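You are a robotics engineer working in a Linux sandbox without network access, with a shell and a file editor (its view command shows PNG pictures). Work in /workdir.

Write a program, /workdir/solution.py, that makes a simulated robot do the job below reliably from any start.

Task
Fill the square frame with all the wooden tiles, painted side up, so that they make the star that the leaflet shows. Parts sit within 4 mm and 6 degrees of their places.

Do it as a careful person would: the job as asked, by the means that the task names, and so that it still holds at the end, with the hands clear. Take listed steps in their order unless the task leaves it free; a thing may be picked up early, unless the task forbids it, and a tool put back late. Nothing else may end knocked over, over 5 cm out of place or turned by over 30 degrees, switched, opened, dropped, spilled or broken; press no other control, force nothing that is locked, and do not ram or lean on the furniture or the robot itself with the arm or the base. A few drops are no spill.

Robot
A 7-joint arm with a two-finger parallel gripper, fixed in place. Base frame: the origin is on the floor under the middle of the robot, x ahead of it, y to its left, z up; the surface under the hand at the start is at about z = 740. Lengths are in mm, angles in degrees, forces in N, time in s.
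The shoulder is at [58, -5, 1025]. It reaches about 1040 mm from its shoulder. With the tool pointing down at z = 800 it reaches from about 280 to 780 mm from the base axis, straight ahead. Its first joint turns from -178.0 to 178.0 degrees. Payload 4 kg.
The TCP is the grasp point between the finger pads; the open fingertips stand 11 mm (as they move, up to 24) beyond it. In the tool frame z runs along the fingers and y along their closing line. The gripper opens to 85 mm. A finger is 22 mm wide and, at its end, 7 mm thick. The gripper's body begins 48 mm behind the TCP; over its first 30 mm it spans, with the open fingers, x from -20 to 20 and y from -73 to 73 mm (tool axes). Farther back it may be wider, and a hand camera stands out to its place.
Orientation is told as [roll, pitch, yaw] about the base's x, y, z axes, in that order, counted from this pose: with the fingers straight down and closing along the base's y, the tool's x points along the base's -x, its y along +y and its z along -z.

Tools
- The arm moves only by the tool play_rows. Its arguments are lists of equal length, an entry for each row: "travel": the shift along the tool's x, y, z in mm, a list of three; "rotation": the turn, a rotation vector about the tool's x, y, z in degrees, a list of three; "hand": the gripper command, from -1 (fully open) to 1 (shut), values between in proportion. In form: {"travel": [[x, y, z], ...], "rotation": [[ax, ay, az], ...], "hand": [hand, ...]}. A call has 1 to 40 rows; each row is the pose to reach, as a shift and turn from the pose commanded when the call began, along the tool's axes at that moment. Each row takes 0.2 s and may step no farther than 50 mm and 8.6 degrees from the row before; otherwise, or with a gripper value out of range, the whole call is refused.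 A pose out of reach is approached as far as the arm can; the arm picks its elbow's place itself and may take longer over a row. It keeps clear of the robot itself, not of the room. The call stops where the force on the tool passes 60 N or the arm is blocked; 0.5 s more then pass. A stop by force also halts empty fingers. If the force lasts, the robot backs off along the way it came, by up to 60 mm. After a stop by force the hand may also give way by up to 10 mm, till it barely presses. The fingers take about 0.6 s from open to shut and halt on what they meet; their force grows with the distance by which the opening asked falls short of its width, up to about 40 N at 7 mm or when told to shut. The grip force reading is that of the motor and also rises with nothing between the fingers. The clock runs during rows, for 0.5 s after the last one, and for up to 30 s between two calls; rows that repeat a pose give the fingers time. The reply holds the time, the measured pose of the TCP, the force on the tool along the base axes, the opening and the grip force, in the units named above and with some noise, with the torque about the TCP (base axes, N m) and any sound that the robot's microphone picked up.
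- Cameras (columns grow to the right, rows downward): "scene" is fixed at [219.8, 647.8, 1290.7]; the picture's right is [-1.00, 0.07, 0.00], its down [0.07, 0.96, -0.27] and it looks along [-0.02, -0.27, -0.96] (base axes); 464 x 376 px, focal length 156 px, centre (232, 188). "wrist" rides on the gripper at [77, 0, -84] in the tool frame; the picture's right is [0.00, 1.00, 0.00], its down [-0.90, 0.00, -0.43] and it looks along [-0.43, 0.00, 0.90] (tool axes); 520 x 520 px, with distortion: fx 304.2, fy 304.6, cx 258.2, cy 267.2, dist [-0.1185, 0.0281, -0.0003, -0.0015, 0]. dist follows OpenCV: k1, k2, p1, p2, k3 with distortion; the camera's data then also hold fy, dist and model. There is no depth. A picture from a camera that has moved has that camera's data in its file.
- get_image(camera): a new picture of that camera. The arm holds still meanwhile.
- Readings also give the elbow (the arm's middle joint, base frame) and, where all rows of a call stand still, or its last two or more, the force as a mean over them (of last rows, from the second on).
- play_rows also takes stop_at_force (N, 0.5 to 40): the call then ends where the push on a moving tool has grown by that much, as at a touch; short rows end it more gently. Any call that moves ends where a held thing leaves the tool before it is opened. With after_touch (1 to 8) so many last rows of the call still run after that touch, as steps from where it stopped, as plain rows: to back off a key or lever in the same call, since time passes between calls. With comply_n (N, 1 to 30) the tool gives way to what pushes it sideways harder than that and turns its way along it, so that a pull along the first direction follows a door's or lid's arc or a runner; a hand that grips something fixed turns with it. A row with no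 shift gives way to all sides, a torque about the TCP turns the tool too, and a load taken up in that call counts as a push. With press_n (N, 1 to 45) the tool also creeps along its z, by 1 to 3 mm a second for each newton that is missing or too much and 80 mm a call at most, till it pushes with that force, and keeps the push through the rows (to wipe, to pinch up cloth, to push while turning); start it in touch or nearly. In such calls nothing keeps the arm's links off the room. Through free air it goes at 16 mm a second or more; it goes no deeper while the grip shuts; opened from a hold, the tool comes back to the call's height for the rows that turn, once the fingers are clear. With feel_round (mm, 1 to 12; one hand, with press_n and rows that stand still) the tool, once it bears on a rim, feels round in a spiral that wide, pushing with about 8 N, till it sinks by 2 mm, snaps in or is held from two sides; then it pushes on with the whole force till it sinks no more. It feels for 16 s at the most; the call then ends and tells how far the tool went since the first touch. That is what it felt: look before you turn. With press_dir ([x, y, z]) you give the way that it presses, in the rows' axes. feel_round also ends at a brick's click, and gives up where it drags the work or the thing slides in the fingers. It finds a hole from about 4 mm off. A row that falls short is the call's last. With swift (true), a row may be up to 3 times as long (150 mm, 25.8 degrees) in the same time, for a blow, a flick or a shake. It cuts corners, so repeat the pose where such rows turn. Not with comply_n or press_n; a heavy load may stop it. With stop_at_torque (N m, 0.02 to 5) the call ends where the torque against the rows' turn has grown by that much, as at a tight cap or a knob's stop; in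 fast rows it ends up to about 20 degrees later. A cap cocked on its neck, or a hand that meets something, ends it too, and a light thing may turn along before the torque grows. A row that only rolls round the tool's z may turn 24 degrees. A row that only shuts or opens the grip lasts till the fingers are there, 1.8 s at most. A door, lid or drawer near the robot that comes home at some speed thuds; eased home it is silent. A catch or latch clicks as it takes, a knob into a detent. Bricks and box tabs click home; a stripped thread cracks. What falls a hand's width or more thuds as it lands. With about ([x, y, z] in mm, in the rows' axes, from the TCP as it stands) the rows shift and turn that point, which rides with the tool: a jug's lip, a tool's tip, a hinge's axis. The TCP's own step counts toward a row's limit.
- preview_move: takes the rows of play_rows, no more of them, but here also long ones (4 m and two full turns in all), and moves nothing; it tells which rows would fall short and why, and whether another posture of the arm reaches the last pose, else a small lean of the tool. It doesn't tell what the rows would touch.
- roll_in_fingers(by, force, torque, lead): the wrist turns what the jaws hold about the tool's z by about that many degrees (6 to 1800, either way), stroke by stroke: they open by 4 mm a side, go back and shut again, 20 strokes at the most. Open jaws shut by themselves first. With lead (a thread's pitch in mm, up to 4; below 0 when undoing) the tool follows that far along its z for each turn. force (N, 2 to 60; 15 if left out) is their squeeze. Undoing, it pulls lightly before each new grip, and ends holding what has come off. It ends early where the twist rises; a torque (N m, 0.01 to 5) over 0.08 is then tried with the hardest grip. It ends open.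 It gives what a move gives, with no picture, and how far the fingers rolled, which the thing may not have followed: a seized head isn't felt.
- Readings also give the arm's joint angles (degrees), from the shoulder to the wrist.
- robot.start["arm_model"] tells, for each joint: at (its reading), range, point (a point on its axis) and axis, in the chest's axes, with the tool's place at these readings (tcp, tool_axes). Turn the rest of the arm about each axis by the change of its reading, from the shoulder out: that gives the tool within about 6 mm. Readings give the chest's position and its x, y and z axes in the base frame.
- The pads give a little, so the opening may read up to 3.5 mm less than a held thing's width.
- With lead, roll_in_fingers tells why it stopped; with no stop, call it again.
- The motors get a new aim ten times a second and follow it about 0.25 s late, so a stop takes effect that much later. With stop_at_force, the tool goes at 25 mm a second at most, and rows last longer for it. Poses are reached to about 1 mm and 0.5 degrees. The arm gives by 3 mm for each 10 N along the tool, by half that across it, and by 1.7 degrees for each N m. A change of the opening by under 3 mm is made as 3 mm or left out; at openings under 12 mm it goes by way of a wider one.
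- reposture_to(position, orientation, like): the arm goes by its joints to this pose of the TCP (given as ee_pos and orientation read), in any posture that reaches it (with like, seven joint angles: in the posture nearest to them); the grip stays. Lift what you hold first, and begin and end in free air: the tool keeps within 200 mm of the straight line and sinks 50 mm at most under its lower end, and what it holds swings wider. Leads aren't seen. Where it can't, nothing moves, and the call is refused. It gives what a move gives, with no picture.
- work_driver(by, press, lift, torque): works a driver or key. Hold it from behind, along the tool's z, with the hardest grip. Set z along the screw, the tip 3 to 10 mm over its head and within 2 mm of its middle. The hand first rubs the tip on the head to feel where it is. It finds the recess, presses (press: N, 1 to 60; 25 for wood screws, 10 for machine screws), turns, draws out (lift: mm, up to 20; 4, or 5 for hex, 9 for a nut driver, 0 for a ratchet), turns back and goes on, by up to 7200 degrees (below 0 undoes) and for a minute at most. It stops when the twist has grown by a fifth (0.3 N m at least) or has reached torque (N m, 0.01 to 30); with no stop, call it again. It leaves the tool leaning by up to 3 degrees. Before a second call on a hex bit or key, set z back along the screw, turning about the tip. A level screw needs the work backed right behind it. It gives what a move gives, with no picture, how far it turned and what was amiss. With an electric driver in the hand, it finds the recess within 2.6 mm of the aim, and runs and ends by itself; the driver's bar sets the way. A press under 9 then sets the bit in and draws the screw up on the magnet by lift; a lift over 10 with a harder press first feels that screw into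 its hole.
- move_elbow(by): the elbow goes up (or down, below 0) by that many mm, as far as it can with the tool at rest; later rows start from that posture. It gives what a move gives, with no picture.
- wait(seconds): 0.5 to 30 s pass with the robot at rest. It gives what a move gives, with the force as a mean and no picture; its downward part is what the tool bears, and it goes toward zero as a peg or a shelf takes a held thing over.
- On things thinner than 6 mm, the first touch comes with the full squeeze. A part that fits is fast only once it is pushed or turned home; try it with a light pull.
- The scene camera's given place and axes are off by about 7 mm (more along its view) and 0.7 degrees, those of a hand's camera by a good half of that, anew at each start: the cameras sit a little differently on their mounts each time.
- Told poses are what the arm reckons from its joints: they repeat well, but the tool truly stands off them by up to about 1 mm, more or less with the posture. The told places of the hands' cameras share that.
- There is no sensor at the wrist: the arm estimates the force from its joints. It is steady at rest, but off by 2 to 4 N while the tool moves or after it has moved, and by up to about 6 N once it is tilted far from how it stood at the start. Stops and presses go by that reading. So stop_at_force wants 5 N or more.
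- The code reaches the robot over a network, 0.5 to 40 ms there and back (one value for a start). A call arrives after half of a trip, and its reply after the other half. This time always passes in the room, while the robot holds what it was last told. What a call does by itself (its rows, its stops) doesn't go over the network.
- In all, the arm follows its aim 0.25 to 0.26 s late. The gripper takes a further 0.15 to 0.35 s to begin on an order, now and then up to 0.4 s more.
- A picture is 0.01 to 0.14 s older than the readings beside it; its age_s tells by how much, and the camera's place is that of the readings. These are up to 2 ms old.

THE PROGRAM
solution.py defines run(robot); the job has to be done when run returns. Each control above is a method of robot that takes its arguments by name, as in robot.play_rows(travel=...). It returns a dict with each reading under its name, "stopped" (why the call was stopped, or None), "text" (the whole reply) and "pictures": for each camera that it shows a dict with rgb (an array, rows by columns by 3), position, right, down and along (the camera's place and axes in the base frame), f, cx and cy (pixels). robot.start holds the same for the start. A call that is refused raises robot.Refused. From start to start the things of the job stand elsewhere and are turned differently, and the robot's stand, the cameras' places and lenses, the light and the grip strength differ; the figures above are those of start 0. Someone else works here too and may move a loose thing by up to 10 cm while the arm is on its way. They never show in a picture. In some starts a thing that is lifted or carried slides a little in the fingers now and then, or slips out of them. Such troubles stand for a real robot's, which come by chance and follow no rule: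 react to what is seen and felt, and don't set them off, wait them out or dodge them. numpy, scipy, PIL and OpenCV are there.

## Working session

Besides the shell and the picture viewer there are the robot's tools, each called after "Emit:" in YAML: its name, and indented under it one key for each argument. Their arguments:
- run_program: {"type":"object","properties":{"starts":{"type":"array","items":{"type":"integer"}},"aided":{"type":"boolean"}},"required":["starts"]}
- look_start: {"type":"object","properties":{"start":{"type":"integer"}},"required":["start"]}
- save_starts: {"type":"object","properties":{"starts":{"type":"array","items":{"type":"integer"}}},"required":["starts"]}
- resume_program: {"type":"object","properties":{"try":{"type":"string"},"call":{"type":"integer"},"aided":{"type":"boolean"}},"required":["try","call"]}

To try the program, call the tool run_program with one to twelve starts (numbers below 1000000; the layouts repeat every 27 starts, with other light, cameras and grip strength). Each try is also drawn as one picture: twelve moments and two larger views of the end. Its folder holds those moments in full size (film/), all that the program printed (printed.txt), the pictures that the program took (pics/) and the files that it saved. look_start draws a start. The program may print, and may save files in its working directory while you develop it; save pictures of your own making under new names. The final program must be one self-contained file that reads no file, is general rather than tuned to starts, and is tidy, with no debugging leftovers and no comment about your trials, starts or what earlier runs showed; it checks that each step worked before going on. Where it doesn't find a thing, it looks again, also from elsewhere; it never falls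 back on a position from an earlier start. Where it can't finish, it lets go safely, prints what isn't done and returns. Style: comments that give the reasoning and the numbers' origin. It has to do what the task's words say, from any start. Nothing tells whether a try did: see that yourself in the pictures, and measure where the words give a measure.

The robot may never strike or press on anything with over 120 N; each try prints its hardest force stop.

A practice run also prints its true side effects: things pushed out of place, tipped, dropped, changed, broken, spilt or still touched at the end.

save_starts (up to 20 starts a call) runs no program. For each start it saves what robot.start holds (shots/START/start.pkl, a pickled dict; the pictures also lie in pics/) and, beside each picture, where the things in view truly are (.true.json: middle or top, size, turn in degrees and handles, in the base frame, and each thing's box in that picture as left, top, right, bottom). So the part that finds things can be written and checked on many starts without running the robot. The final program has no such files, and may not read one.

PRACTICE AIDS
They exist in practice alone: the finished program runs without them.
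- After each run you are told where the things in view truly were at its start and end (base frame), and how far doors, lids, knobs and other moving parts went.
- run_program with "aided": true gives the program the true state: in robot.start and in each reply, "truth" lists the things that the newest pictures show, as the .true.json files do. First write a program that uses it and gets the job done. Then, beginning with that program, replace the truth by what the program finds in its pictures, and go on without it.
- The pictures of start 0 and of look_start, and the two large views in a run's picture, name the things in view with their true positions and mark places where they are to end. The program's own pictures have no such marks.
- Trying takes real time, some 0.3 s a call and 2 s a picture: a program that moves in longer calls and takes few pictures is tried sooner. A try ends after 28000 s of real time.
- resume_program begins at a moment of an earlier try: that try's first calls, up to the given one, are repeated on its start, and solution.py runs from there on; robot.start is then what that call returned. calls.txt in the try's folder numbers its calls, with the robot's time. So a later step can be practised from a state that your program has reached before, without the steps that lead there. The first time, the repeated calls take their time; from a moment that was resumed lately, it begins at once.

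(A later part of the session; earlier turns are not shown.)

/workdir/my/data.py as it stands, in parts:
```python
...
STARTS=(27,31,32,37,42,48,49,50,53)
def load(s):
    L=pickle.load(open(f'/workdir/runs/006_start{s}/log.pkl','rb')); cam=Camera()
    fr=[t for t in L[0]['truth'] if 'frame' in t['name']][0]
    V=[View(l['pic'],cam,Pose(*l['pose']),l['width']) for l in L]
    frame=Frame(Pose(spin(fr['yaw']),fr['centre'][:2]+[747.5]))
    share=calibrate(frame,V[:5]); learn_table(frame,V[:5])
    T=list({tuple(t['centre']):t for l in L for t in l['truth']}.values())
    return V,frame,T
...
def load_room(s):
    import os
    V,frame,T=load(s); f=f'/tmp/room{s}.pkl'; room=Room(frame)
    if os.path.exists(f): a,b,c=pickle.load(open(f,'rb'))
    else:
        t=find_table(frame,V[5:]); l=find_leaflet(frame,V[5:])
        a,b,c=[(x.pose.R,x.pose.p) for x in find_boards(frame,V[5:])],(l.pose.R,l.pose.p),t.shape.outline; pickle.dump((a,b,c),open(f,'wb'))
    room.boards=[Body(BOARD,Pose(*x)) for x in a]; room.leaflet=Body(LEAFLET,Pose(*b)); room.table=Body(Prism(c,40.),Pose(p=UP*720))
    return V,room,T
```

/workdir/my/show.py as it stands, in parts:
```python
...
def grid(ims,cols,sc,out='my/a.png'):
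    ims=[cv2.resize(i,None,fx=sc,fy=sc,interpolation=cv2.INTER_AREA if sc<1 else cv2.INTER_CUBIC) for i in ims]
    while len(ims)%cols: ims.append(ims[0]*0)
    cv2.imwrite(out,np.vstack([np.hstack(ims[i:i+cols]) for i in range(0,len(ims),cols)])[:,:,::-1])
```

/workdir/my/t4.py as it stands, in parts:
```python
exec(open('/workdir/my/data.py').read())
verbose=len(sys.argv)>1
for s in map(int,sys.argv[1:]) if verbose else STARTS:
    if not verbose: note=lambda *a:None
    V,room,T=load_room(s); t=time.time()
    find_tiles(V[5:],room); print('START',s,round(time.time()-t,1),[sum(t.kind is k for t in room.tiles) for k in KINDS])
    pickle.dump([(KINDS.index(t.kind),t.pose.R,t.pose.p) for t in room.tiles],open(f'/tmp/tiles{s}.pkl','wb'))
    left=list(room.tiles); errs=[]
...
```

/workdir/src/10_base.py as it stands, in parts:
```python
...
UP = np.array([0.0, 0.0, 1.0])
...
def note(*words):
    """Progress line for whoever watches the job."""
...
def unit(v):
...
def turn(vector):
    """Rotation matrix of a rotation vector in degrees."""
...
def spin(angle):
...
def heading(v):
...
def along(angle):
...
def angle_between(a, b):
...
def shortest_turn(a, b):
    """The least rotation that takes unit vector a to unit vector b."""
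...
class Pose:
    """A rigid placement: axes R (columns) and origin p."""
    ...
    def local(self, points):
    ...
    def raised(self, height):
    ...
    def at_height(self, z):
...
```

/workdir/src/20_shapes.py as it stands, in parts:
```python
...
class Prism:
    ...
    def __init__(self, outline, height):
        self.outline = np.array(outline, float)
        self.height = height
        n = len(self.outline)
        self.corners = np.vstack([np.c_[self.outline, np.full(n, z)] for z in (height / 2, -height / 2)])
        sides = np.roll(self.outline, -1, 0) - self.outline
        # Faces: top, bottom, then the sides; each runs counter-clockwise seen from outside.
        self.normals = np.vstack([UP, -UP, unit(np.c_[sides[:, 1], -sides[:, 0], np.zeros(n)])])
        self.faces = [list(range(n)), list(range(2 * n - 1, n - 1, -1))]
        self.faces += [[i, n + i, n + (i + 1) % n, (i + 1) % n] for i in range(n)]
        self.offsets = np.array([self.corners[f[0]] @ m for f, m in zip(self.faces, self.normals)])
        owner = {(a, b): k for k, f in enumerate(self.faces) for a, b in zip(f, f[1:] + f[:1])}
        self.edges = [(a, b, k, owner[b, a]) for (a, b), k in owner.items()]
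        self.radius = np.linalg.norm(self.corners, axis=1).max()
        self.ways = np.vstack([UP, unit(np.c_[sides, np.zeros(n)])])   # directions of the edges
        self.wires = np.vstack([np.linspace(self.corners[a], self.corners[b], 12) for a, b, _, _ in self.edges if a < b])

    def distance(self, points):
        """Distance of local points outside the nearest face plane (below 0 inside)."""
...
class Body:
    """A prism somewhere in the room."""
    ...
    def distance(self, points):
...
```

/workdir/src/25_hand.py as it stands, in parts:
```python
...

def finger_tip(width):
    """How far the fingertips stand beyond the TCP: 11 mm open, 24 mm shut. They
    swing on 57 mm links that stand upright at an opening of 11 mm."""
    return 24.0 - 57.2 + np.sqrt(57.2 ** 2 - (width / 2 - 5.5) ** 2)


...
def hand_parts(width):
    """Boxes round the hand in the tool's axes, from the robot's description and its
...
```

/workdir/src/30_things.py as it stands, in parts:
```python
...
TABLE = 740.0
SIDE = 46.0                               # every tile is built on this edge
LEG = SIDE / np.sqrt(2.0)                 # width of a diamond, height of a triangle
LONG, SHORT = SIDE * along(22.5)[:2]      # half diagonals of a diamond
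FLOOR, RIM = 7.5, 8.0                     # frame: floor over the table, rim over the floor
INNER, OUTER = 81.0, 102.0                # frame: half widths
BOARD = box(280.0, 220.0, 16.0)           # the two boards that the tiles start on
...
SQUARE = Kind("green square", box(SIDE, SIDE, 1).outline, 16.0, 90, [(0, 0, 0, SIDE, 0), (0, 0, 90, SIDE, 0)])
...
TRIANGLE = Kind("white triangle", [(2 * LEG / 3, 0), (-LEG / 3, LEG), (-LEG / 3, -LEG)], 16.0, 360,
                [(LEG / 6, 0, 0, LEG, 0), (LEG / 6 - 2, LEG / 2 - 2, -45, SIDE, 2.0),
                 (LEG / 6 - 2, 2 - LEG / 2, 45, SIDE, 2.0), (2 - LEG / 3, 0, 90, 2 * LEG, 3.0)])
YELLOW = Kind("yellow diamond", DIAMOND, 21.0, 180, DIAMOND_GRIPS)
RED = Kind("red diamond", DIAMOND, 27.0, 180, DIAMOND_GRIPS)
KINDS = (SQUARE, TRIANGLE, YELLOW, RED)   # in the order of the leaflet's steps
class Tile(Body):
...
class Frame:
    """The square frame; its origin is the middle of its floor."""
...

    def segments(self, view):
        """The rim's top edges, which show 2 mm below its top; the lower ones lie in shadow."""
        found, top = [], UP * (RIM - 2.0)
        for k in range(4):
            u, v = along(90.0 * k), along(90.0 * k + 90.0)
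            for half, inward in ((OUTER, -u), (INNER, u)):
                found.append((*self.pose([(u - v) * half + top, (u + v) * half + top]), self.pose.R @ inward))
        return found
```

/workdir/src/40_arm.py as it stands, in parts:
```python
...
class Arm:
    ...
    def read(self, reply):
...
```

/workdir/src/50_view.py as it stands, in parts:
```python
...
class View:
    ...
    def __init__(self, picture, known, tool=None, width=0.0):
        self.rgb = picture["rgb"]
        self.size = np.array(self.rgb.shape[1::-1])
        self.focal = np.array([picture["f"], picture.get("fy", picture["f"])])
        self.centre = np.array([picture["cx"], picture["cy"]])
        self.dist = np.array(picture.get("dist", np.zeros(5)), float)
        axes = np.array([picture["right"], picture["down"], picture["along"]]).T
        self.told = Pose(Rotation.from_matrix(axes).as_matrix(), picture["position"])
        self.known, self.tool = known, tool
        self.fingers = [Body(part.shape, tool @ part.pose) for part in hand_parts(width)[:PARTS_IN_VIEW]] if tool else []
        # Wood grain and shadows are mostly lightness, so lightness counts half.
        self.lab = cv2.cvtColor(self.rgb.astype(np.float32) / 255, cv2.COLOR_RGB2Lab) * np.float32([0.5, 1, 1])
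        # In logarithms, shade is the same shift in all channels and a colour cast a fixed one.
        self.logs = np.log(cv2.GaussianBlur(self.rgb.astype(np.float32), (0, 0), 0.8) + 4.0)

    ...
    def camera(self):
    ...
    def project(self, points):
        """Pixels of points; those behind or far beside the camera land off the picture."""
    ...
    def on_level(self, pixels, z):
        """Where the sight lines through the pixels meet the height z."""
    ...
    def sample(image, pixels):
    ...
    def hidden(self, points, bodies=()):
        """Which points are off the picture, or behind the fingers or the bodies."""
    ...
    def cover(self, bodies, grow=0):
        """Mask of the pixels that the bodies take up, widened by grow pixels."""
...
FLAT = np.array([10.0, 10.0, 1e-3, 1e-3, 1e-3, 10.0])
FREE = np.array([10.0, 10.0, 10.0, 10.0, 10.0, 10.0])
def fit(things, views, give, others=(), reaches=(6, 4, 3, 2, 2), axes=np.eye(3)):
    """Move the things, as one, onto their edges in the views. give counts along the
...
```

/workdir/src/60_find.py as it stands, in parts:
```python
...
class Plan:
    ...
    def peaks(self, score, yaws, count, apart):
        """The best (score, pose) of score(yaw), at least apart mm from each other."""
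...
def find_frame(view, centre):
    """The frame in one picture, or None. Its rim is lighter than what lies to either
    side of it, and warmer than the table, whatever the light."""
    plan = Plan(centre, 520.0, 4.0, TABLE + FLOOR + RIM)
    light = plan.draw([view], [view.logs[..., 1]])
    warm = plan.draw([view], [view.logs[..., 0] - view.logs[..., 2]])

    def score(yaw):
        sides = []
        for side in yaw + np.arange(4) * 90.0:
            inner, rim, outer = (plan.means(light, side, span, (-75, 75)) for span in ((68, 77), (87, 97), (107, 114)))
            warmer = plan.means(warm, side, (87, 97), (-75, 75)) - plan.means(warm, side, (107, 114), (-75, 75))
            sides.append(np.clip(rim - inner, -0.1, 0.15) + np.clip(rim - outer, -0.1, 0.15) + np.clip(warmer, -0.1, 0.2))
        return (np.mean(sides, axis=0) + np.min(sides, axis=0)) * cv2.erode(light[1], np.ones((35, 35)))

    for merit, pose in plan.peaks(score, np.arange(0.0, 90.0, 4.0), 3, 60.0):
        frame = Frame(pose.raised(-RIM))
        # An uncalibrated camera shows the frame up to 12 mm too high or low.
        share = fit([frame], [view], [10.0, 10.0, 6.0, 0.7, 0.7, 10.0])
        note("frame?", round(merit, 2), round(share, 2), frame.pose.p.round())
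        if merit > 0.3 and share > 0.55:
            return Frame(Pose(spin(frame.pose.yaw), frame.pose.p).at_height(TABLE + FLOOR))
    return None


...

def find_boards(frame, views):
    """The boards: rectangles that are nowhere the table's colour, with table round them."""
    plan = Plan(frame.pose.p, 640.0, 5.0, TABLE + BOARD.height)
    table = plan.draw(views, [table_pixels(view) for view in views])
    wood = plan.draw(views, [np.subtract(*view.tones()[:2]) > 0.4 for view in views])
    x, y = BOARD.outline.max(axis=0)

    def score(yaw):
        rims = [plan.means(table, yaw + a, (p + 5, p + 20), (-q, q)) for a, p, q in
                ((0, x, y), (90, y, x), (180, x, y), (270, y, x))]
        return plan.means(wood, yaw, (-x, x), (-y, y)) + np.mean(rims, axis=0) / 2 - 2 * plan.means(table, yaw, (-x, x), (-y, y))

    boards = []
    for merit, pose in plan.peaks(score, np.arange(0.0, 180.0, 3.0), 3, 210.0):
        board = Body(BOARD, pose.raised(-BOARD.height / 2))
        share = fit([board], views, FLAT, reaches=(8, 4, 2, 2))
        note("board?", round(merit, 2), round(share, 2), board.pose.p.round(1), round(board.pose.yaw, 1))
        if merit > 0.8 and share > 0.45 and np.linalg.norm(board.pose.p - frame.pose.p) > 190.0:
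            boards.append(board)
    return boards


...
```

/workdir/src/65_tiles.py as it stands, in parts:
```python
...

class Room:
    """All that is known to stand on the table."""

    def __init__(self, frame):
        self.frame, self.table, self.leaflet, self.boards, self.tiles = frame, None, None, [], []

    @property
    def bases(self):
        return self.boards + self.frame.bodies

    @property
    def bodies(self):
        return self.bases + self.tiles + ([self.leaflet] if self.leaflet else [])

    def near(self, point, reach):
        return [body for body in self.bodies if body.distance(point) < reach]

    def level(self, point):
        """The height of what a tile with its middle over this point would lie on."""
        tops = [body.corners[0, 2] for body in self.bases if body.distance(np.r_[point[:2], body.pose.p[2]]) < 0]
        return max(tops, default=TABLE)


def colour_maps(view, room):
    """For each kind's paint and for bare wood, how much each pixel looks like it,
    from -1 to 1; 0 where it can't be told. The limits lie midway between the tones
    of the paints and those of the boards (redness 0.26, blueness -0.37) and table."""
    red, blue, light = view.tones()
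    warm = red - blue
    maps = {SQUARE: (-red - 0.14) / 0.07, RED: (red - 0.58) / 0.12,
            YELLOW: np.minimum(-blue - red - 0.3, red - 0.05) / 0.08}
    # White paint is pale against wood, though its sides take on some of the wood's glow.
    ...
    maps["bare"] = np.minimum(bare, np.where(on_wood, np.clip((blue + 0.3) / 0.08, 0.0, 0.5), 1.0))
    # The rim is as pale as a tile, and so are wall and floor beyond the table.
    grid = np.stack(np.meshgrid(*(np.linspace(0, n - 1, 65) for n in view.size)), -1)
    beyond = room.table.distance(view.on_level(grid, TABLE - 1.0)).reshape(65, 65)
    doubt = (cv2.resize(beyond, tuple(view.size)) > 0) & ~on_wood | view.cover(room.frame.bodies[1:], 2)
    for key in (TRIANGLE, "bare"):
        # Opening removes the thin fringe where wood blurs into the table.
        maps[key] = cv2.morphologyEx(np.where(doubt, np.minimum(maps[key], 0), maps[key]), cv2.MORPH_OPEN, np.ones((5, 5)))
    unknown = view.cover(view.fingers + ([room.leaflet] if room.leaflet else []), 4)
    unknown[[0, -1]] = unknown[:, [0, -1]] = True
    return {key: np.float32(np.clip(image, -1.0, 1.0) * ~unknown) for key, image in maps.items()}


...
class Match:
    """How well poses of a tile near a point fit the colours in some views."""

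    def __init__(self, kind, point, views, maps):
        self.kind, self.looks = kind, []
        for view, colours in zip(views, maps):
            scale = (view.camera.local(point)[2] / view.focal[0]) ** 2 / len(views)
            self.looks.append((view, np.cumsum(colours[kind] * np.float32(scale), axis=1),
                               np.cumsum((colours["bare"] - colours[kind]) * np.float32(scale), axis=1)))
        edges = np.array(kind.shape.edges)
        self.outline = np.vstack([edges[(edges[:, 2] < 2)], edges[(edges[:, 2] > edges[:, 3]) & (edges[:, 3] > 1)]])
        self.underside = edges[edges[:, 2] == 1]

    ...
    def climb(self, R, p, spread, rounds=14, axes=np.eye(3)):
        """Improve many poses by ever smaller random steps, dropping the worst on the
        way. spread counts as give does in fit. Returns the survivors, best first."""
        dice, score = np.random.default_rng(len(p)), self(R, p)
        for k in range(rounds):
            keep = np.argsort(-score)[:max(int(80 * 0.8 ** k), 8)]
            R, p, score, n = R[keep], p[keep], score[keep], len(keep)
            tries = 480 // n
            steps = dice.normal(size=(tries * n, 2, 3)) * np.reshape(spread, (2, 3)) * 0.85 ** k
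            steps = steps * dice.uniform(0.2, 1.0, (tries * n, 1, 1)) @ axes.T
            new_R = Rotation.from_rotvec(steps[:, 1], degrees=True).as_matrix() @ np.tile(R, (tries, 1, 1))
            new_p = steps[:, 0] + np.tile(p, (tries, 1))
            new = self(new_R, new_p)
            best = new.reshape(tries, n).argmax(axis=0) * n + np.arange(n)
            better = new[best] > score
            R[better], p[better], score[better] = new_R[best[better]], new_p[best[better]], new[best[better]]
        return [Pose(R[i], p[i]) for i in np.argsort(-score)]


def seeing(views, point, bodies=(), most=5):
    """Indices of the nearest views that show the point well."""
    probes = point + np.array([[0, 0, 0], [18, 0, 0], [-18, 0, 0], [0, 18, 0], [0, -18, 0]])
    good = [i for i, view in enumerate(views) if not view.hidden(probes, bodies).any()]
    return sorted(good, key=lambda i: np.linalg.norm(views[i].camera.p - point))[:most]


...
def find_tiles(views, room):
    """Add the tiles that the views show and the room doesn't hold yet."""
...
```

```bash
cd /workdir; python3 - <<'E'
p='/workdir/src/60_find.py'; s=open(p).read()
s=s.replace('def find_boards(frame, views):','def find_boards(frame, table_top, views):')
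s=s.replace('''        if merit > 0.8 and share > 0.45 and np.linalg.norm(board.pose.p - frame.pose.p) > 190.0:
            boards.append(board)
    return boards''','''        if merit > 0.8 and share > 0.5 and table_top.distance(board.pose.p - UP * 30.0) < 0:
            boards.append(board)
    return boards[:2]''')
s=s.replace('''    for merit, pose in plan.peaks(score, np.arange(0.0, 180.0, 3.0), 3, 210.0):
        board = Body(BOARD, pose.raised(-BOARD.height / 2))
''','''    for merit, pose in plan.peaks(score, np.arange(0.0, 180.0, 3.0), 3, 210.0):
        board = Body(BOARD, pose.raised(-BOARD.height / 2))
        if np.linalg.norm(board.pose.p - frame.pose.p) < 190.0:
            continue
''')
s=s.replace('''        if merit > 0.3 and share > 0.55:
            return Frame(Pose(spin(frame.pose.yaw), frame.pose.p).at_height(TABLE + FLOOR))
    return None''','''        if merit > 0.3 and share > 0.55:
            return Frame(Pose(spin(frame.pose.yaw), frame.pose.p).at_height(TABLE + FLOOR))
    return None''')
open(p,'w').write(s)

p='/workdir/src/20_shapes.py'; s=open(p).read()
s=s.replace('''        self.wires =''','''        self.wires =''')
s=s.replace('''    def segments(self, view):''','''    def gaps(self, shape, R, p):
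        """How far another prism stands off this body at each of many poses, or a
        little less: the widest gap along any axis that can separate two convex solids."""
        R, p = self.pose.R.T @ R, self.pose.local(p)
        back = R.transpose(0, 2, 1)
        crossed = np.cross((shape.ways @ back)[:, :, None], self.shape.ways).reshape(len(p), -1, 3)
        size = np.linalg.norm(crossed, axis=2, keepdims=True)
        axes = np.concatenate([np.where(size > 1e-3, crossed / np.maximum(size, 1e-3), UP), shape.normals @ back,
                               np.tile(self.shape.normals, (len(p), 1, 1))], axis=1)
        own, other = axes @ self.shape.corners.T, axes @ (R @ shape.corners.T + p[..., None])
        return np.maximum(own.min(axis=2) - other.max(axis=2), other.min(axis=2) - own.max(axis=2)).max(axis=1)

    def segments(self, view):''')
s=s.replace('''        self.ways = np.vstack([UP, unit(np.c_[sides, np.zeros(n)])])   # directions of the edges
''','''        self.ways = np.unique(np.vstack([UP, [along(heading(side).round(3) % 180.0) for side in sides]]), axis=0)
''')
open(p,'w').write(s)

p='/workdir/src/65_tiles.py'; s=open(p).read()
a=s.index('class Room'); b=s.index('def colour_maps')
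s=s[:a].rstrip('\n')+'\n\n'+s[b:]
s=s.replace('''    unknown = view.cover(view.fingers''','''    # Another paint may be a tile in front, so it counts less against a kind than the background does.
    painted = np.maximum.reduce([maps[kind] for kind in KINDS]) > 0.5
    maps = {key: np.where(painted & (key in KINDS), np.maximum(image, -0.4), image) for key, image in maps.items()}
    unknown = view.cover(view.fingers''')
s=s[:s.index('def seeing')]
s+='''def seeing(views, point, room, most=5):
    """The nearest views that show the point well."""
    probes = point + np.array([[0, 0, 0], [18, 0, 0], [-18, 0, 0], [0, 18, 0], [0, -18, 0]])
    good = [view for view in views if not view.hidden(probes, [room.leaflet] if room.leaflet else []).any()]
    return sorted(good, key=lambda view: np.linalg.norm(view.camera.p - point))[:most]


def colouring(tile, views, others):
    """How well the faces of a tile that the views show have their colours, from -1 to 1."""
    shape, total, weight = tile.shape, 0.0, 1e-6
    for view in views:
        sight = unit(tile.pose.local(view.camera.p))
        for k, face in enumerate(shape.faces):
            middle = shape.corners[face].mean(axis=0)
            points = tile.pose([middle + part * (c - middle) for c in shape.corners[face] for part in (0.3, 0.7)])
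            share = max(sight @ shape.normals[k] - 0.15, 0.0) * (1.0 if k < 2 else 0.5) * ~view.hidden(points, others)
            total += share @ view.sample(view.colours["bare" if k == 1 else tile.kind], view.project(points))
            weight += share.sum()
    return total / weight


def settle(tile, views, room):
    """Fit a tile to its edges. If it then lies about flat on something, it lies exactly
    so. Returns the share of its edges that the views bear out, 0 if its colours are wrong."""
    others = [body for body in room.near(tile.pose.p, 80.0) if body is not tile]
    start = tile.pose
    share = fit([tile], views, FREE if len(views) > 1 else [10, 10, 1, 1.5, 1.5, 10], others)
    for pose in (start, tile.pose):
        up, z = pose.R[:, 2], room.level(pose.p) + tile.kind.height / 2
        if abs(up[2]) > np.cos(np.radians(7.0)) and abs(pose.p[2] - z) < 4.0:
            flat = Tile(tile.kind, Pose(shortest_turn(up, UP * np.sign(up[2])) @ pose.R, pose.p).at_height(z))
            flat_share = fit([flat], views, FLAT + [0, 0, 0.3, 0, 0, 0], others, (4, 3, 2, 2))
            if flat_share > 0.85 * share and abs(flat.pose.p[2] - z) < 2.0:
                tile.pose, share = flat.pose.at_height(z), flat_share
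                break
    return share * (colouring(tile, views, others) > 0.25)


def locate(kind, seed, views, room):
    """The tile of this kind near the seed, in whatever way it lies; or None."""
    dice, match = np.random.default_rng(0), Match(kind, seed, views)
    p = seed + dice.normal(size=(1500, 3)) * [7.0, 7.0, 4.0]
    R = Rotation.from_quat(dice.normal(size=(1500, 4))).as_matrix()
    poses = match.climb(R, p, [6.0, 6.0, 5.0, 16.0, 16.0, 16.0])
    # Most tiles lie flat, so that is always tried by itself, either side up.
    for flip in (180.0, 0.0):
        R = Rotation.from_euler("xz", [(flip, yaw) for yaw in dice.uniform(0, 360, 300)], degrees=True).as_matrix()
        p = seed + dice.normal(size=(300, 3)) * 7.0
        p[:, 2] = room.level(seed) + kind.height / 2
        poses = match.climb(R, p, [5.0, 5.0, 0.0, 0.0, 0.0, 12.0], 7)[:1] + poses
    found, tried = [], []
    for pose in poses:
        if all(angle_between(pose.R[:, 2], up) > 10.0 for up in tried):
            tried.append(pose.R[:, 2])
            tile = Tile(kind, pose)
            share = settle(tile, views, room)
            found.append((share, match(tile.pose.R[None], tile.pose.p[None])[0], tile))
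    share, area, tile = max(found, key=lambda entry: entry[0] * entry[1])
    note("tile?", kind.name, seed.round(), len(views), "share %.2f area %.0f" % (share, area), tile.pose.p.round(1), round(tile.tilt))
    apart = all(body.gaps(tile.shape, tile.pose.R[None], tile.pose.p[None])[0] > -4.0 for body in room.near(seed, 80.0))
    return tile if share > 0.5 and area > 250.0 and apart else None


def strike_out(view, tiles):
    """Pixels that known tiles explain say nothing about others."""
    explained = view.cover(tiles, 3)
    for image in view.colours.values():
        image[explained] = 0.0


def blobs(view, kind, room):
    """(area, place) of each patch of this kind's colour on the table that could be a tile."""
    mask = (view.colours[kind] > 0.2) | ((view.colours["bare"] > 0.55) & (kind is TRIANGLE))
    _, _, stats, middles = cv2.connectedComponentsWithStats(cv2.morphologyEx(np.uint8(mask), cv2.MORPH_OPEN, np.ones((5, 5))))
    for pixels, middle in zip(stats[1:, 4], middles[1:]):
        point = view.on_level([middle], TABLE + 22.0)[0]
        area = pixels * (view.camera.local(point)[2] / view.focal[0]) ** 2
        if 200.0 < area < 15000.0 and room.table.distance(point - UP * 40.0) < 10.0:
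            yield area, point


def update_tiles(views, room):
    """Bring the room's tiles up to date with the views: follow those that are known, drop
    those that are gone, add the new. Returns the places of colours still unexplained."""
    for view in views:
        view.colours = colour_maps(view, room)
    for tile in list(room.tiles):
        near = seeing(views, tile.pose.p, room)
        if len(near) > 1:
            tile.doubted = False
            if settle(tile, near, room) < 0.6:
                room.tiles.remove(tile)
    known = list(room.tiles)
    for view in views:
        strike_out(view, known)
    unexplained = []
    for kind in (RED, YELLOW, SQUARE, TRIANGLE):   # the tall ones hide the others
        tried = []
        for _, seed in sorted((blob for view in views for blob in blobs(view, kind, room)), key=lambda blob: -blob[0]):
            near = seeing(views, seed, room)
            if any(np.linalg.norm(seed - p) < 20.0 for p in tried) or any(tile.distance(seed) < 8.0 for tile in room.tiles):
                continue
            tried.append(seed)
            tile = locate(kind, seed, near, room) if len(near) > 1 else None
            if tile:
                room.tiles.append(tile)
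                for view in views:
                    strike_out(view, [tile])
            else:
                unexplained.append((kind, seed))
    return [(kind, seed) for kind, seed in unexplained if all(tile.distance(seed) > 12.0 for tile in room.tiles)]
'''
s=s.replace('''    def __init__(self, kind, point, views, maps):
        self.kind, self.looks = kind, []
        for view, colours in zip(views, maps):
''','''    def __init__(self, kind, point, views):
        self.kind, self.looks = kind, []
        for view in views:
            colours = view.colours
''')
s=s.replace("            tile.doubted = False\n","")
open(p,'w').write(s)
p='/workdir/src/50_view.py'; s=open(p).read()
s=s.replace('''        self.known, self.tool = known, tool
''','''        self.known, self.tool = known, tool
        self.colours = None   # see colour_maps
''')
open(p,'w').write(s)
E
cat >> src/30_things.py <<'E'


def star():
    """The 16 places in the frame's axes, as the leaflet shows them: (kind, pose, outward).
    Squares fill the corners and triangles the middles of the walls; seen from above,
    each triangle has a red diamond to its counter-clockwise side and a yellow one to the other.
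    The frame is 5 mm wider than the star; outward shares that out among the joints."""
    wall = SIDE + LEG
    for kind, angle, radius, yaw, outward in (
            (SQUARE, 45.0, SIDE + LEG, 0.0, 2.4), (TRIANGLE, 0.0, wall - LEG / 3, 180.0, 1.8),
            (YELLOW, -22.5, LONG, -22.5, 1.6), (RED, 22.5, LONG, 22.5, 1.2)):
        for quarter in (0.0, 90.0, 180.0, 270.0):
            way = along(angle + quarter)
            yield kind, Pose(spin(yaw + quarter), way * radius + UP * kind.height / 2), way * outward


class Room:
    """All that is known to stand on the table."""

    def __init__(self, frame):
        self.frame, self.table, self.leaflet, self.boards, self.tiles = frame, None, None, [], []
        self.bounds = None   # the hand keeps within these

    @property
    def bases(self):
        return self.boards + self.frame.bodies

    @property
    def bodies(self):
        return self.bases + self.tiles + ([self.leaflet] if self.leaflet else [])

    @property
    def framed(self):
        """The tiles that lie in the frame."""
        return [tile for tile in self.tiles if np.abs(self.frame.pose.local(tile.pose.p)[:2]).max() < INNER]

    def near(self, point, reach):
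        return [body for body in self.bodies if body.distance(point) < reach]

    def level(self, point):
        """The height of what a tile with its middle over this point would lie on."""
        tops = [body.corners[0, 2] for body in self.bases if body.distance(np.r_[point[:2], body.pose.p[2]]) < 0]
        return max(tops, default=TABLE)

    def clearance(self, R, p, width, held=None, ignore=None, enough=12.0):
        """At many tool poses, the room that the hand and a held tile have to spare."""
        least = np.full(len(p), enough)
        bodies = [(body, body.corners[:, 2].max(), 8.0 * (body is self.leaflet)) for body in self.bodies if body is not ignore]
        for part, margin in zip(hand_parts(round(width)) + [held] * bool(held), HAND_MARGINS + [0.0]):
            part_R, part_p = R @ part.pose.R, p + R @ part.pose.p
            corners = part.shape.corners @ part_R.transpose(0, 2, 1) + part_p[:, None]
            low = corners[..., 2].min(axis=1)
            least = np.minimum(least, low - TABLE - margin)
            if self.bounds:
                least = np.minimum(least, -self.bounds.distance(corners).max(axis=1) - margin)
            for body, top, extra in bodies:
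                rough = np.maximum(body.distance(part_p) - part.shape.radius, low - top)
                close = np.flatnonzero((rough - margin - extra < least) & (least > -3.0))
                if len(close):
                    gaps = body.gaps(part.shape, part_R[close], part_p[close])
                    least[close] = np.minimum(least[close], gaps - margin - extra)
        return least
E
python3 - <<'E'
p='/workdir/src/25_hand.py'; s=open(p).read()
s=s.replace('''

def finger_tip''','''# Each part's margin: the farther from the fingertips, the less well it is known.
HAND_MARGINS = [0.0] * 2 + [0.5, 1.0, 2.0] * 2 + [3.0, 3.0, 5.0, 5.0, 5.0, 8.0]


def finger_tip''',1)
open(p,'w').write(s)
p='/workdir/my/data.py'; s=open(p).read()
s=s.replace('find_boards(frame,V[5:])','find_boards(frame,t,V[5:])'); open(p,'w').write(s)
p='/workdir/my/t4.py'; s=open(p).read()
s=s.replace("find_tiles(V[5:],room);","un=update_tiles(V[5:],room); print([(k.name,p.round()) for k,p in un]);"); open(p,'w').write(s)
E
sed -n 1,12p src/25_hand.py; rm /tmp/room*; python3 my/t4.py
```

```text
# -------------------------------------------------------------------- hand

PARTS_IN_VIEW = 10   # the first so many of hand_parts can show in a wrist picture
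# Each part's margin: the farther from the fingertips, the less well it is known.
HAND_MARGINS = [0.0] * 2 + [0.5, 1.0, 2.0] * 2 + [3.0, 3.0, 5.0, 5.0, 5.0, 8.0]


def finger_tip(width):
    """How far the fingertips stand beyond the TCP: 11 mm open, 24 mm shut. They
    swing on 57 mm links that stand upright at an opening of 11 mm."""
[]
START 27 6.8 [4, 4, 4, 4]
   square tile [636.0, 295.0, 759.0] 23 got green square [ 0.23  0.35 -0.26] 26
   diamond tile [7.0, 597.0, 758.0] 43 got yellow diamond [-0.09 -1.27  0.35] 48
   extra [('red diamond', array([421.21, 347.99, 769.5 ]), 0)] med [ 0.14 -0.83 -0.  ]
[]
START 31 7.0 [4, 4, 4, 4]
   extra [('red diamond', array([512.83, 306.75, 769.5 ]), 0)] med [-0.12  0.45  0.  ]
[]
START 32 7.3 [4, 4, 4, 4]
   extra [('red diamond', array([429.3, 327.7, 769.5]), 0)] med [ 0.04 -0.7   0.  ]
[('white triangle', array([460., 189., 762.]))]
START 37 6.6 [4, 4, 4, 4]
   extra [] med [0.03 0.35 0.01]
[('red diamond', array([410., 342., 762.]))]
START 42 6.7 [4, 4, 4, 3]
   extra [] med [-0.28  0.6   0.  ]
[]
START 48 6.6 [4, 4, 4, 4]
   extra [('red diamond', array([516.65, -47.93, 769.5 ]), 0)] med [0.42 1.06 0.  ]
[('green square', array([ 19., 662., 762.])), ('white triangle', array([166., 492., 762.]))]
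START 49 5.6 [3, 3, 4, 4]
   square tile [22.0, 660.0, 764.0] 0 got red diamond [102.56  34.28   5.5 ] 0
   triangle tile [178.0, 496.0, 764.0] 0 got red diamond [68.43 60.19  5.5 ] 0
   extra [('red diamond', array([527.65, 303.52, 769.5 ]), 0)] med [ 0.14 -0.36  0.5 ]
[('red diamond', array([523., 158., 762.])), ('yellow diamond', array([372., 270., 762.])), ('green square', array([612.,  61., 762.]))]
START 50 5.7 [3, 4, 3, 3]
   square tile [612.0, 64.0, 764.0] 0 got yellow diamond [33.43 89.12  2.5 ] 0
   diamond tile [367.0, 265.0, 756.0] 90 got red diamond [143.46  13.61  13.5 ] 0
   diamond tile [528.0, 163.0, 769.0] 0 got white triangle [46.03 48.85 -5.  ] 0
   extra [('red diamond', array([510.46, 278.61, 769.5 ]), 0)] med [ 0.25  0.22 -0.  ]
[]
START 53 6.7 [4, 4, 4, 4]
   extra [('red diamond', array([450.  , 326.81, 769.5 ]), 0)] med [-0.79 -0.88  0.  ]
```

```bash
cd /workdir; python3 my/t4.py 42 50 | grep -v "share 0.[89]"; cat > my/t7.py <<'E'
exec(open('/workdir/my/data.py').read())
ims=[]
for s,c in ((42,[416,340,769]),(50,[528,163,769]),(50,[367,265,756]),(50,[612,64,764])):
    V,room,T=load_room(s); c=np.array(c,float)
    vs=seeing(V[5:],c,room); row=[]
    for v in vs:
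        x,y=v.project(c); row.append(cv2.getRectSubPix(v.rgb,(140,140),(x,y)))
    ims+=row+[row[0]*0]*(5-len(row))
grid(ims,5,2)
E
python3 my/t7.py
```

```text
tile? red diamond [410. 342. 762.] 5 share 0.41 area 847 [413.4 340.7 753.9] 21
[('red diamond', array([410., 342., 762.]))]
START 42 6.2 [4, 4, 4, 3]
   extra [] med [-0.28  0.6   0.  ]
tile? green square [  6. 654. 762.] 5 share 0.77 area 1485 [  5.3 654.9 757.3] 32
[('red diamond', array([523., 158., 762.])), ('yellow diamond', array([372., 270., 762.])), ('green square', array([612.,  61., 762.]))]
START 50 4.7 [3, 4, 3, 3]
   square tile [612.0, 64.0, 764.0] 0 got yellow diamond [33.43 89.12  2.5 ] 0
   diamond tile [367.0, 265.0, 756.0] 90 got red diamond [143.46  13.61  13.5 ] 0
   diamond tile [528.0, 163.0, 769.0] 0 got white triangle [46.03 48.85 -5.  ] 0
   extra [('red diamond', array([510.46, 278.61, 769.5 ]), 0)] med [ 0.25  0.22 -0.  ]
```

View /workdir/my/a.png

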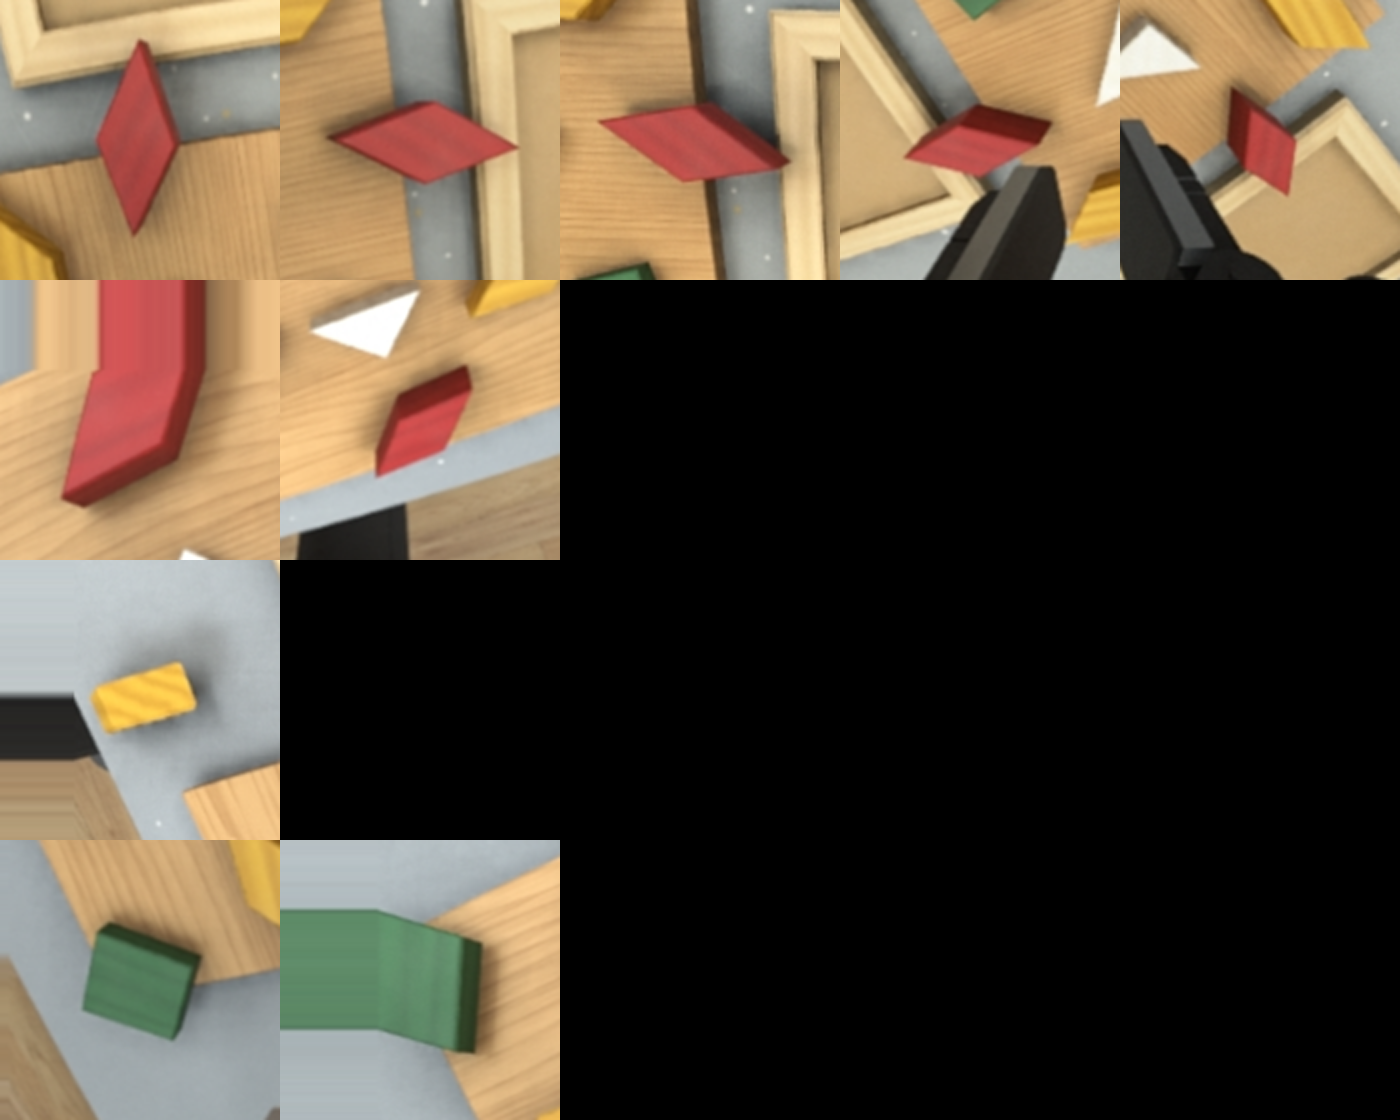

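```bash
cd /workdir; cat > my/t8.py <<'E'
exec(open('/workdir/my/data.py').read())
note=lambda *a:None
cases=[]
for s in STARTS:
    V,room,T=load_room(s); V=V[5:]
    for v in V: v.colours=colour_maps(v,room)
    for k,R,p in pickle.load(open(f'/tmp/tiles{s}.pkl','rb')):
        t=Tile(KINDS[k],Pose(R,p)); vs=seeing(V,p,room,3)
        if len(vs)<2: continue
        seed=vs[0].on_level(vs[0].project(p[None]),762)[0]
        m=Match(t.kind,seed,vs); ref=m(R[None],p[None])[0]; out=[]
        for rounds,zs in ((14,4),(14,8),(24,8)):
            t0=time.time()
            dice=np.random.default_rng(1); P=seed+dice.normal(size=(1500,3))*[6,6,zs]; Q=Rotation.from_quat(dice.normal(size=(1500,4))).as_matrix()
            poses=m.climb(Q,P,[6,6,5,16,16,16],rounds)
            out+=[min(angle_between(q.R[:,2],R[:,2]) for q in poses),angle_between(poses[0].R[:,2],R[:,2]),m(poses[0].R[None],poses[0].p[None])[0]/ref,time.time()-t0]
        cases.append([k,t.tilt]+out)
C=np.array(cases)
for j in range(3):
    c=C[:,2+4*j:6+4*j]; print('any>15',(c[:,0]>15).mean(),'best>15',(c[:,1]>15).mean(),'score<.98',(c[:,2]<.98).mean(),np.median(c[:,0]),c[:,3].mean())
print(C[C[:,-4]>15][:,[0,1,-4,-3,-2]])
E
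python3 - <<'E'
p='/workdir/src/65_tiles.py'; s=open(p).read()
s=s.replace("keep = np.argsort(-score)[:max(int(80 * 0.8 ** k), 8)]","keep = np.argsort(-score)[:int(100 * 0.08 ** (k / (rounds - 1)))]")
s=s.replace("np.reshape(spread, (2, 3)) * 0.85 ** k","np.reshape(spread, (2, 3)) * 0.15 ** (k / rounds)")
open(p,'w').write(s)
E
python3 my/t8.py
```

```text
any>15 0.029197080291970802 best>15 0.1678832116788321 score<.98 0.0 3.726094780152477 0.048865426195799
any>15 0.0364963503649635 best>15 0.1678832116788321 score<.98 0.0 3.7865042532234923 0.048501771731968346
any>15 0.06569343065693431 best>15 0.1678832116788321 score<.98 0.0 3.49906700908634 0.07608918900037334
[[ 0.    0.   22.44 25.32  1.04]
 [ 0.    0.   16.8  21.52  1.04]
 [ 0.    0.   15.11 16.33  1.06]
 [ 0.    0.   16.2  17.03  1.04]
 [ 0.    0.   15.32 17.04  1.02]
 [ 0.    0.   15.13 17.1   1.03]
 [ 0.    0.   15.56 17.12  1.1 ]
 [ 0.    0.   16.87 21.89  1.06]
 [ 0.    0.   25.34 26.    1.04]]
```

```bash
cd /workdir; python3 - <<'E'
p='/workdir/src/65_tiles.py'; s=open(p).read()
a=s.index('def settle'); b=s.index('def strike_out')
s=s[:a]+'''def settle(tile, views, room):
    """Fit a tile to its edges. If it then lies about flat on something, it lies exactly
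    so. Returns the share of its edges that the views bear out, 0 if its colours are wrong."""
    others = [body for body in room.near(tile.pose.p, 80.0) if body is not tile]
    start = tile.pose
    share = fit([tile], views, FREE if len(views) > 1 else [10, 10, 1, 1.5, 1.5, 10], others)
    for pose in (start, tile.pose):
        up = pose.R[:, 2]
        z = min(room.levels(pose.p, 20.0) + tile.kind.height / 2, key=lambda z: abs(z - pose.p[2]))
        if abs(up[2]) > np.cos(np.radians(7.0)) and abs(pose.p[2] - z) < 3.5:
            flat = Tile(tile.kind, Pose(shortest_turn(up, UP * np.sign(up[2])) @ pose.R, pose.p).at_height(z))
            flat_share = fit([flat], views, FLAT + [0, 0, 0.3, 0, 0, 0], others, (4, 3, 2, 2))
            if flat_share > 0.85 * share and abs(flat.pose.p[2] - z) < 2.0:
                tile.pose, share = flat.pose.at_height(z), flat_share
                break
    return share * (colouring(tile, views, others) > 0.25)


def locate(kind, seed, views, room, FLATS=True):
    """The tile of this kind near the seed, in whatever way it lies; or None. The colours
    lead to within some 20 degrees of its pose, and the edges decide."""
    dice, match, found = np.random.default_rng(0), Match(kind, seed, views), []

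    def weigh(pose):
        tile = Tile(kind, pose)
        share = settle(tile, views, room)
        found.append((share, match(tile.pose.R[None], tile.pose.p[None])[0], tile))
        return max(found, key=lambda entry: entry[0] * entry[1])

    # Most tiles lie flat, so that is always tried by itself, either side up.
    for flip in (0.0, 180.0) * FLATS:
        R = Rotation.from_euler("xz", [(flip, yaw) for yaw in dice.uniform(0, 360, 400)], degrees=True).as_matrix()
        p = seed + dice.normal(size=(400, 3)) * 7.0
        p[:, 2] = dice.choice(room.levels(seed, 30.0), 400) + kind.height / 2
        weigh(match.climb(R, p, [5.0, 5.0, 0.0, 0.0, 0.0, 12.0], 8)[0])
    R, p = Rotation.from_quat(dice.normal(size=(2000, 4))).as_matrix(), seed + dice.normal(size=(2000, 3)) * 7.0
    tried = []
    for pose in match.climb(R, p, [6.0, 6.0, 5.0, 16.0, 16.0, 16.0]):
        if all(angle_between(pose.R[:, 2], up) > 10.0 for up in tried):
            tried.append(pose.R[:, 2])
            share, area, tile = weigh(pose)
    if share < 0.8 or abs(tile.pose.R[2, 2]) < 0.999:
        start = tile.pose
        for angle in range(0, 360, 60):
            share, area, tile = weigh(start @ Pose(turn(along(angle) * 14.0)))
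    note("tile?", kind.name, seed.round(), len(views), "share %.2f area %.0f" % (share, area), tile.pose.p.round(1), round(tile.tilt))
    apart = all(body.gaps(tile.shape, tile.pose.R[None], tile.pose.p[None])[0] > -4.0 for body in room.near(seed, 80.0))
    return tile if share > 0.5 and area > 250.0 and apart else None


'''+s[b:]
open(p,'w').write(s)
p='/workdir/src/30_things.py'; s=open(p).read()
a=s.index('    def level('); b=s.index('    def clearance')
s=s[:a]+'''    def levels(self, point, reach):
        """The heights of the table and of the boards and frame within reach of a point."""
        return np.array([TABLE] + [body.corners[0, 2] for body in self.bases
                                   if body.distance(np.r_[point[:2], body.pose.p[2]]) < reach])

'''+s[b:]
open(p,'w').write(s)
E
cat > my/t8.py <<'E'
exec(open('/workdir/my/data.py').read())
note=lambda *a:None
cases=[]
for s in STARTS:
    V,room,T=load_room(s); V=V[5:]
    for v in V: v.colours=colour_maps(v,room)
    for k,R,p in pickle.load(open(f'/tmp/tiles{s}.pkl','rb')):
        t=Tile(KINDS[k],Pose(R,p)); vs=seeing(V,p,room,3)
        if len(vs)<2: continue
        seed=vs[0].on_level(vs[0].project(p[None]),762)[0]; t0=time.time()
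        g=locate(t.kind,seed,vs,room,False)
        a=angle_between(g.pose.R[:,2],R[:,2]) if g else 999
        cases.append([a,time.time()-t0])
        if a>4: print(s,t.kind.name,p,round(t.tilt),len(vs),a)
C=np.array(cases); print(len(C),(C[:,0]>4).mean(),C[:,1].mean())
E
python3 my/t4.py; python3 my/t8.py
```

```text
[]
START 27 8.3 [4, 4, 4, 4]
   square tile [636.0, 295.0, 759.0] 23 got green square [ 0.26  0.38 -0.15] 26
   diamond tile [7.0, 597.0, 758.0] 43 got yellow diamond [-0.1  -1.27  0.36] 48
   extra [('red diamond', array([421.22, 347.98, 769.5 ]), 0)] med [ 0.14 -0.84 -0.  ]
[]
START 31 7.2 [4, 4, 4, 4]
   extra [('red diamond', array([512.82, 306.76, 769.5 ]), 0)] med [-0.13  0.46  0.  ]
[]
START 32 6.3 [4, 4, 4, 4]
   extra [('red diamond', array([429.29, 327.7 , 769.5 ]), 0)] med [ 0.04 -0.71  0.  ]
[('white triangle', array([460., 189., 762.]))]
START 37 7.0 [4, 4, 4, 4]
   extra [] med [0.03 0.35 0.02]
[]
START 42 7.1 [4, 4, 4, 4]
   diamond tile [133.0, 820.0, 756.0] 90 got yellow diamond [-0.44  0.89 -0.32] 87
   extra [('red diamond', array([416.61, 340.08, 769.5 ]), 0)] med [-0.28  0.6   0.  ]
[]
START 48 7.0 [4, 4, 4, 4]
   extra [('red diamond', array([516.65, -47.93, 769.5 ]), 0)] med [0.43 1.06 0.  ]
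[('green square', array([ 19., 662., 762.])), ('white triangle', array([166., 492., 762.]))]
START 49 6.2 [3, 3, 4, 4]
   square tile [22.0, 660.0, 764.0] 0 got red diamond [102.57  34.28   5.5 ] 0
   triangle tile [178.0, 496.0, 764.0] 0 got red diamond [68.44 60.18  5.5 ] 0
   extra [('red diamond', array([527.65, 303.52, 769.5 ]), 0)] med [ 0.14 -0.36  0.5 ]
[('red diamond', array([523., 158., 762.])), ('yellow diamond', array([372., 270., 762.])), ('green square', array([612.,  61., 762.]))]
START 50 6.2 [3, 4, 3, 3]
   square tile [612.0, 64.0, 764.0] 0 got yellow diamond [33.43 89.12  2.5 ] 0
   diamond tile [367.0, 265.0, 756.0] 90 got red diamond [143.45  13.61  13.5 ] 0
   diamond tile [528.0, 163.0, 769.0] 0 got white triangle [46.03 48.84 -5.  ] 0
   extra [('red diamond', array([510.45, 278.61, 769.5 ]), 0)] med [ 0.25  0.23 -0.  ]
[]
START 53 6.7 [4, 4, 4, 4]
   extra [('red diamond', array([450.01, 326.81, 769.5 ]), 0)] med [-0.79 -0.89  0.  ]
27 yellow diamond [  6.9  595.73 758.36] 48 3 7.951386021364427
138 0.007246376811594203 0.17197919928509256
```

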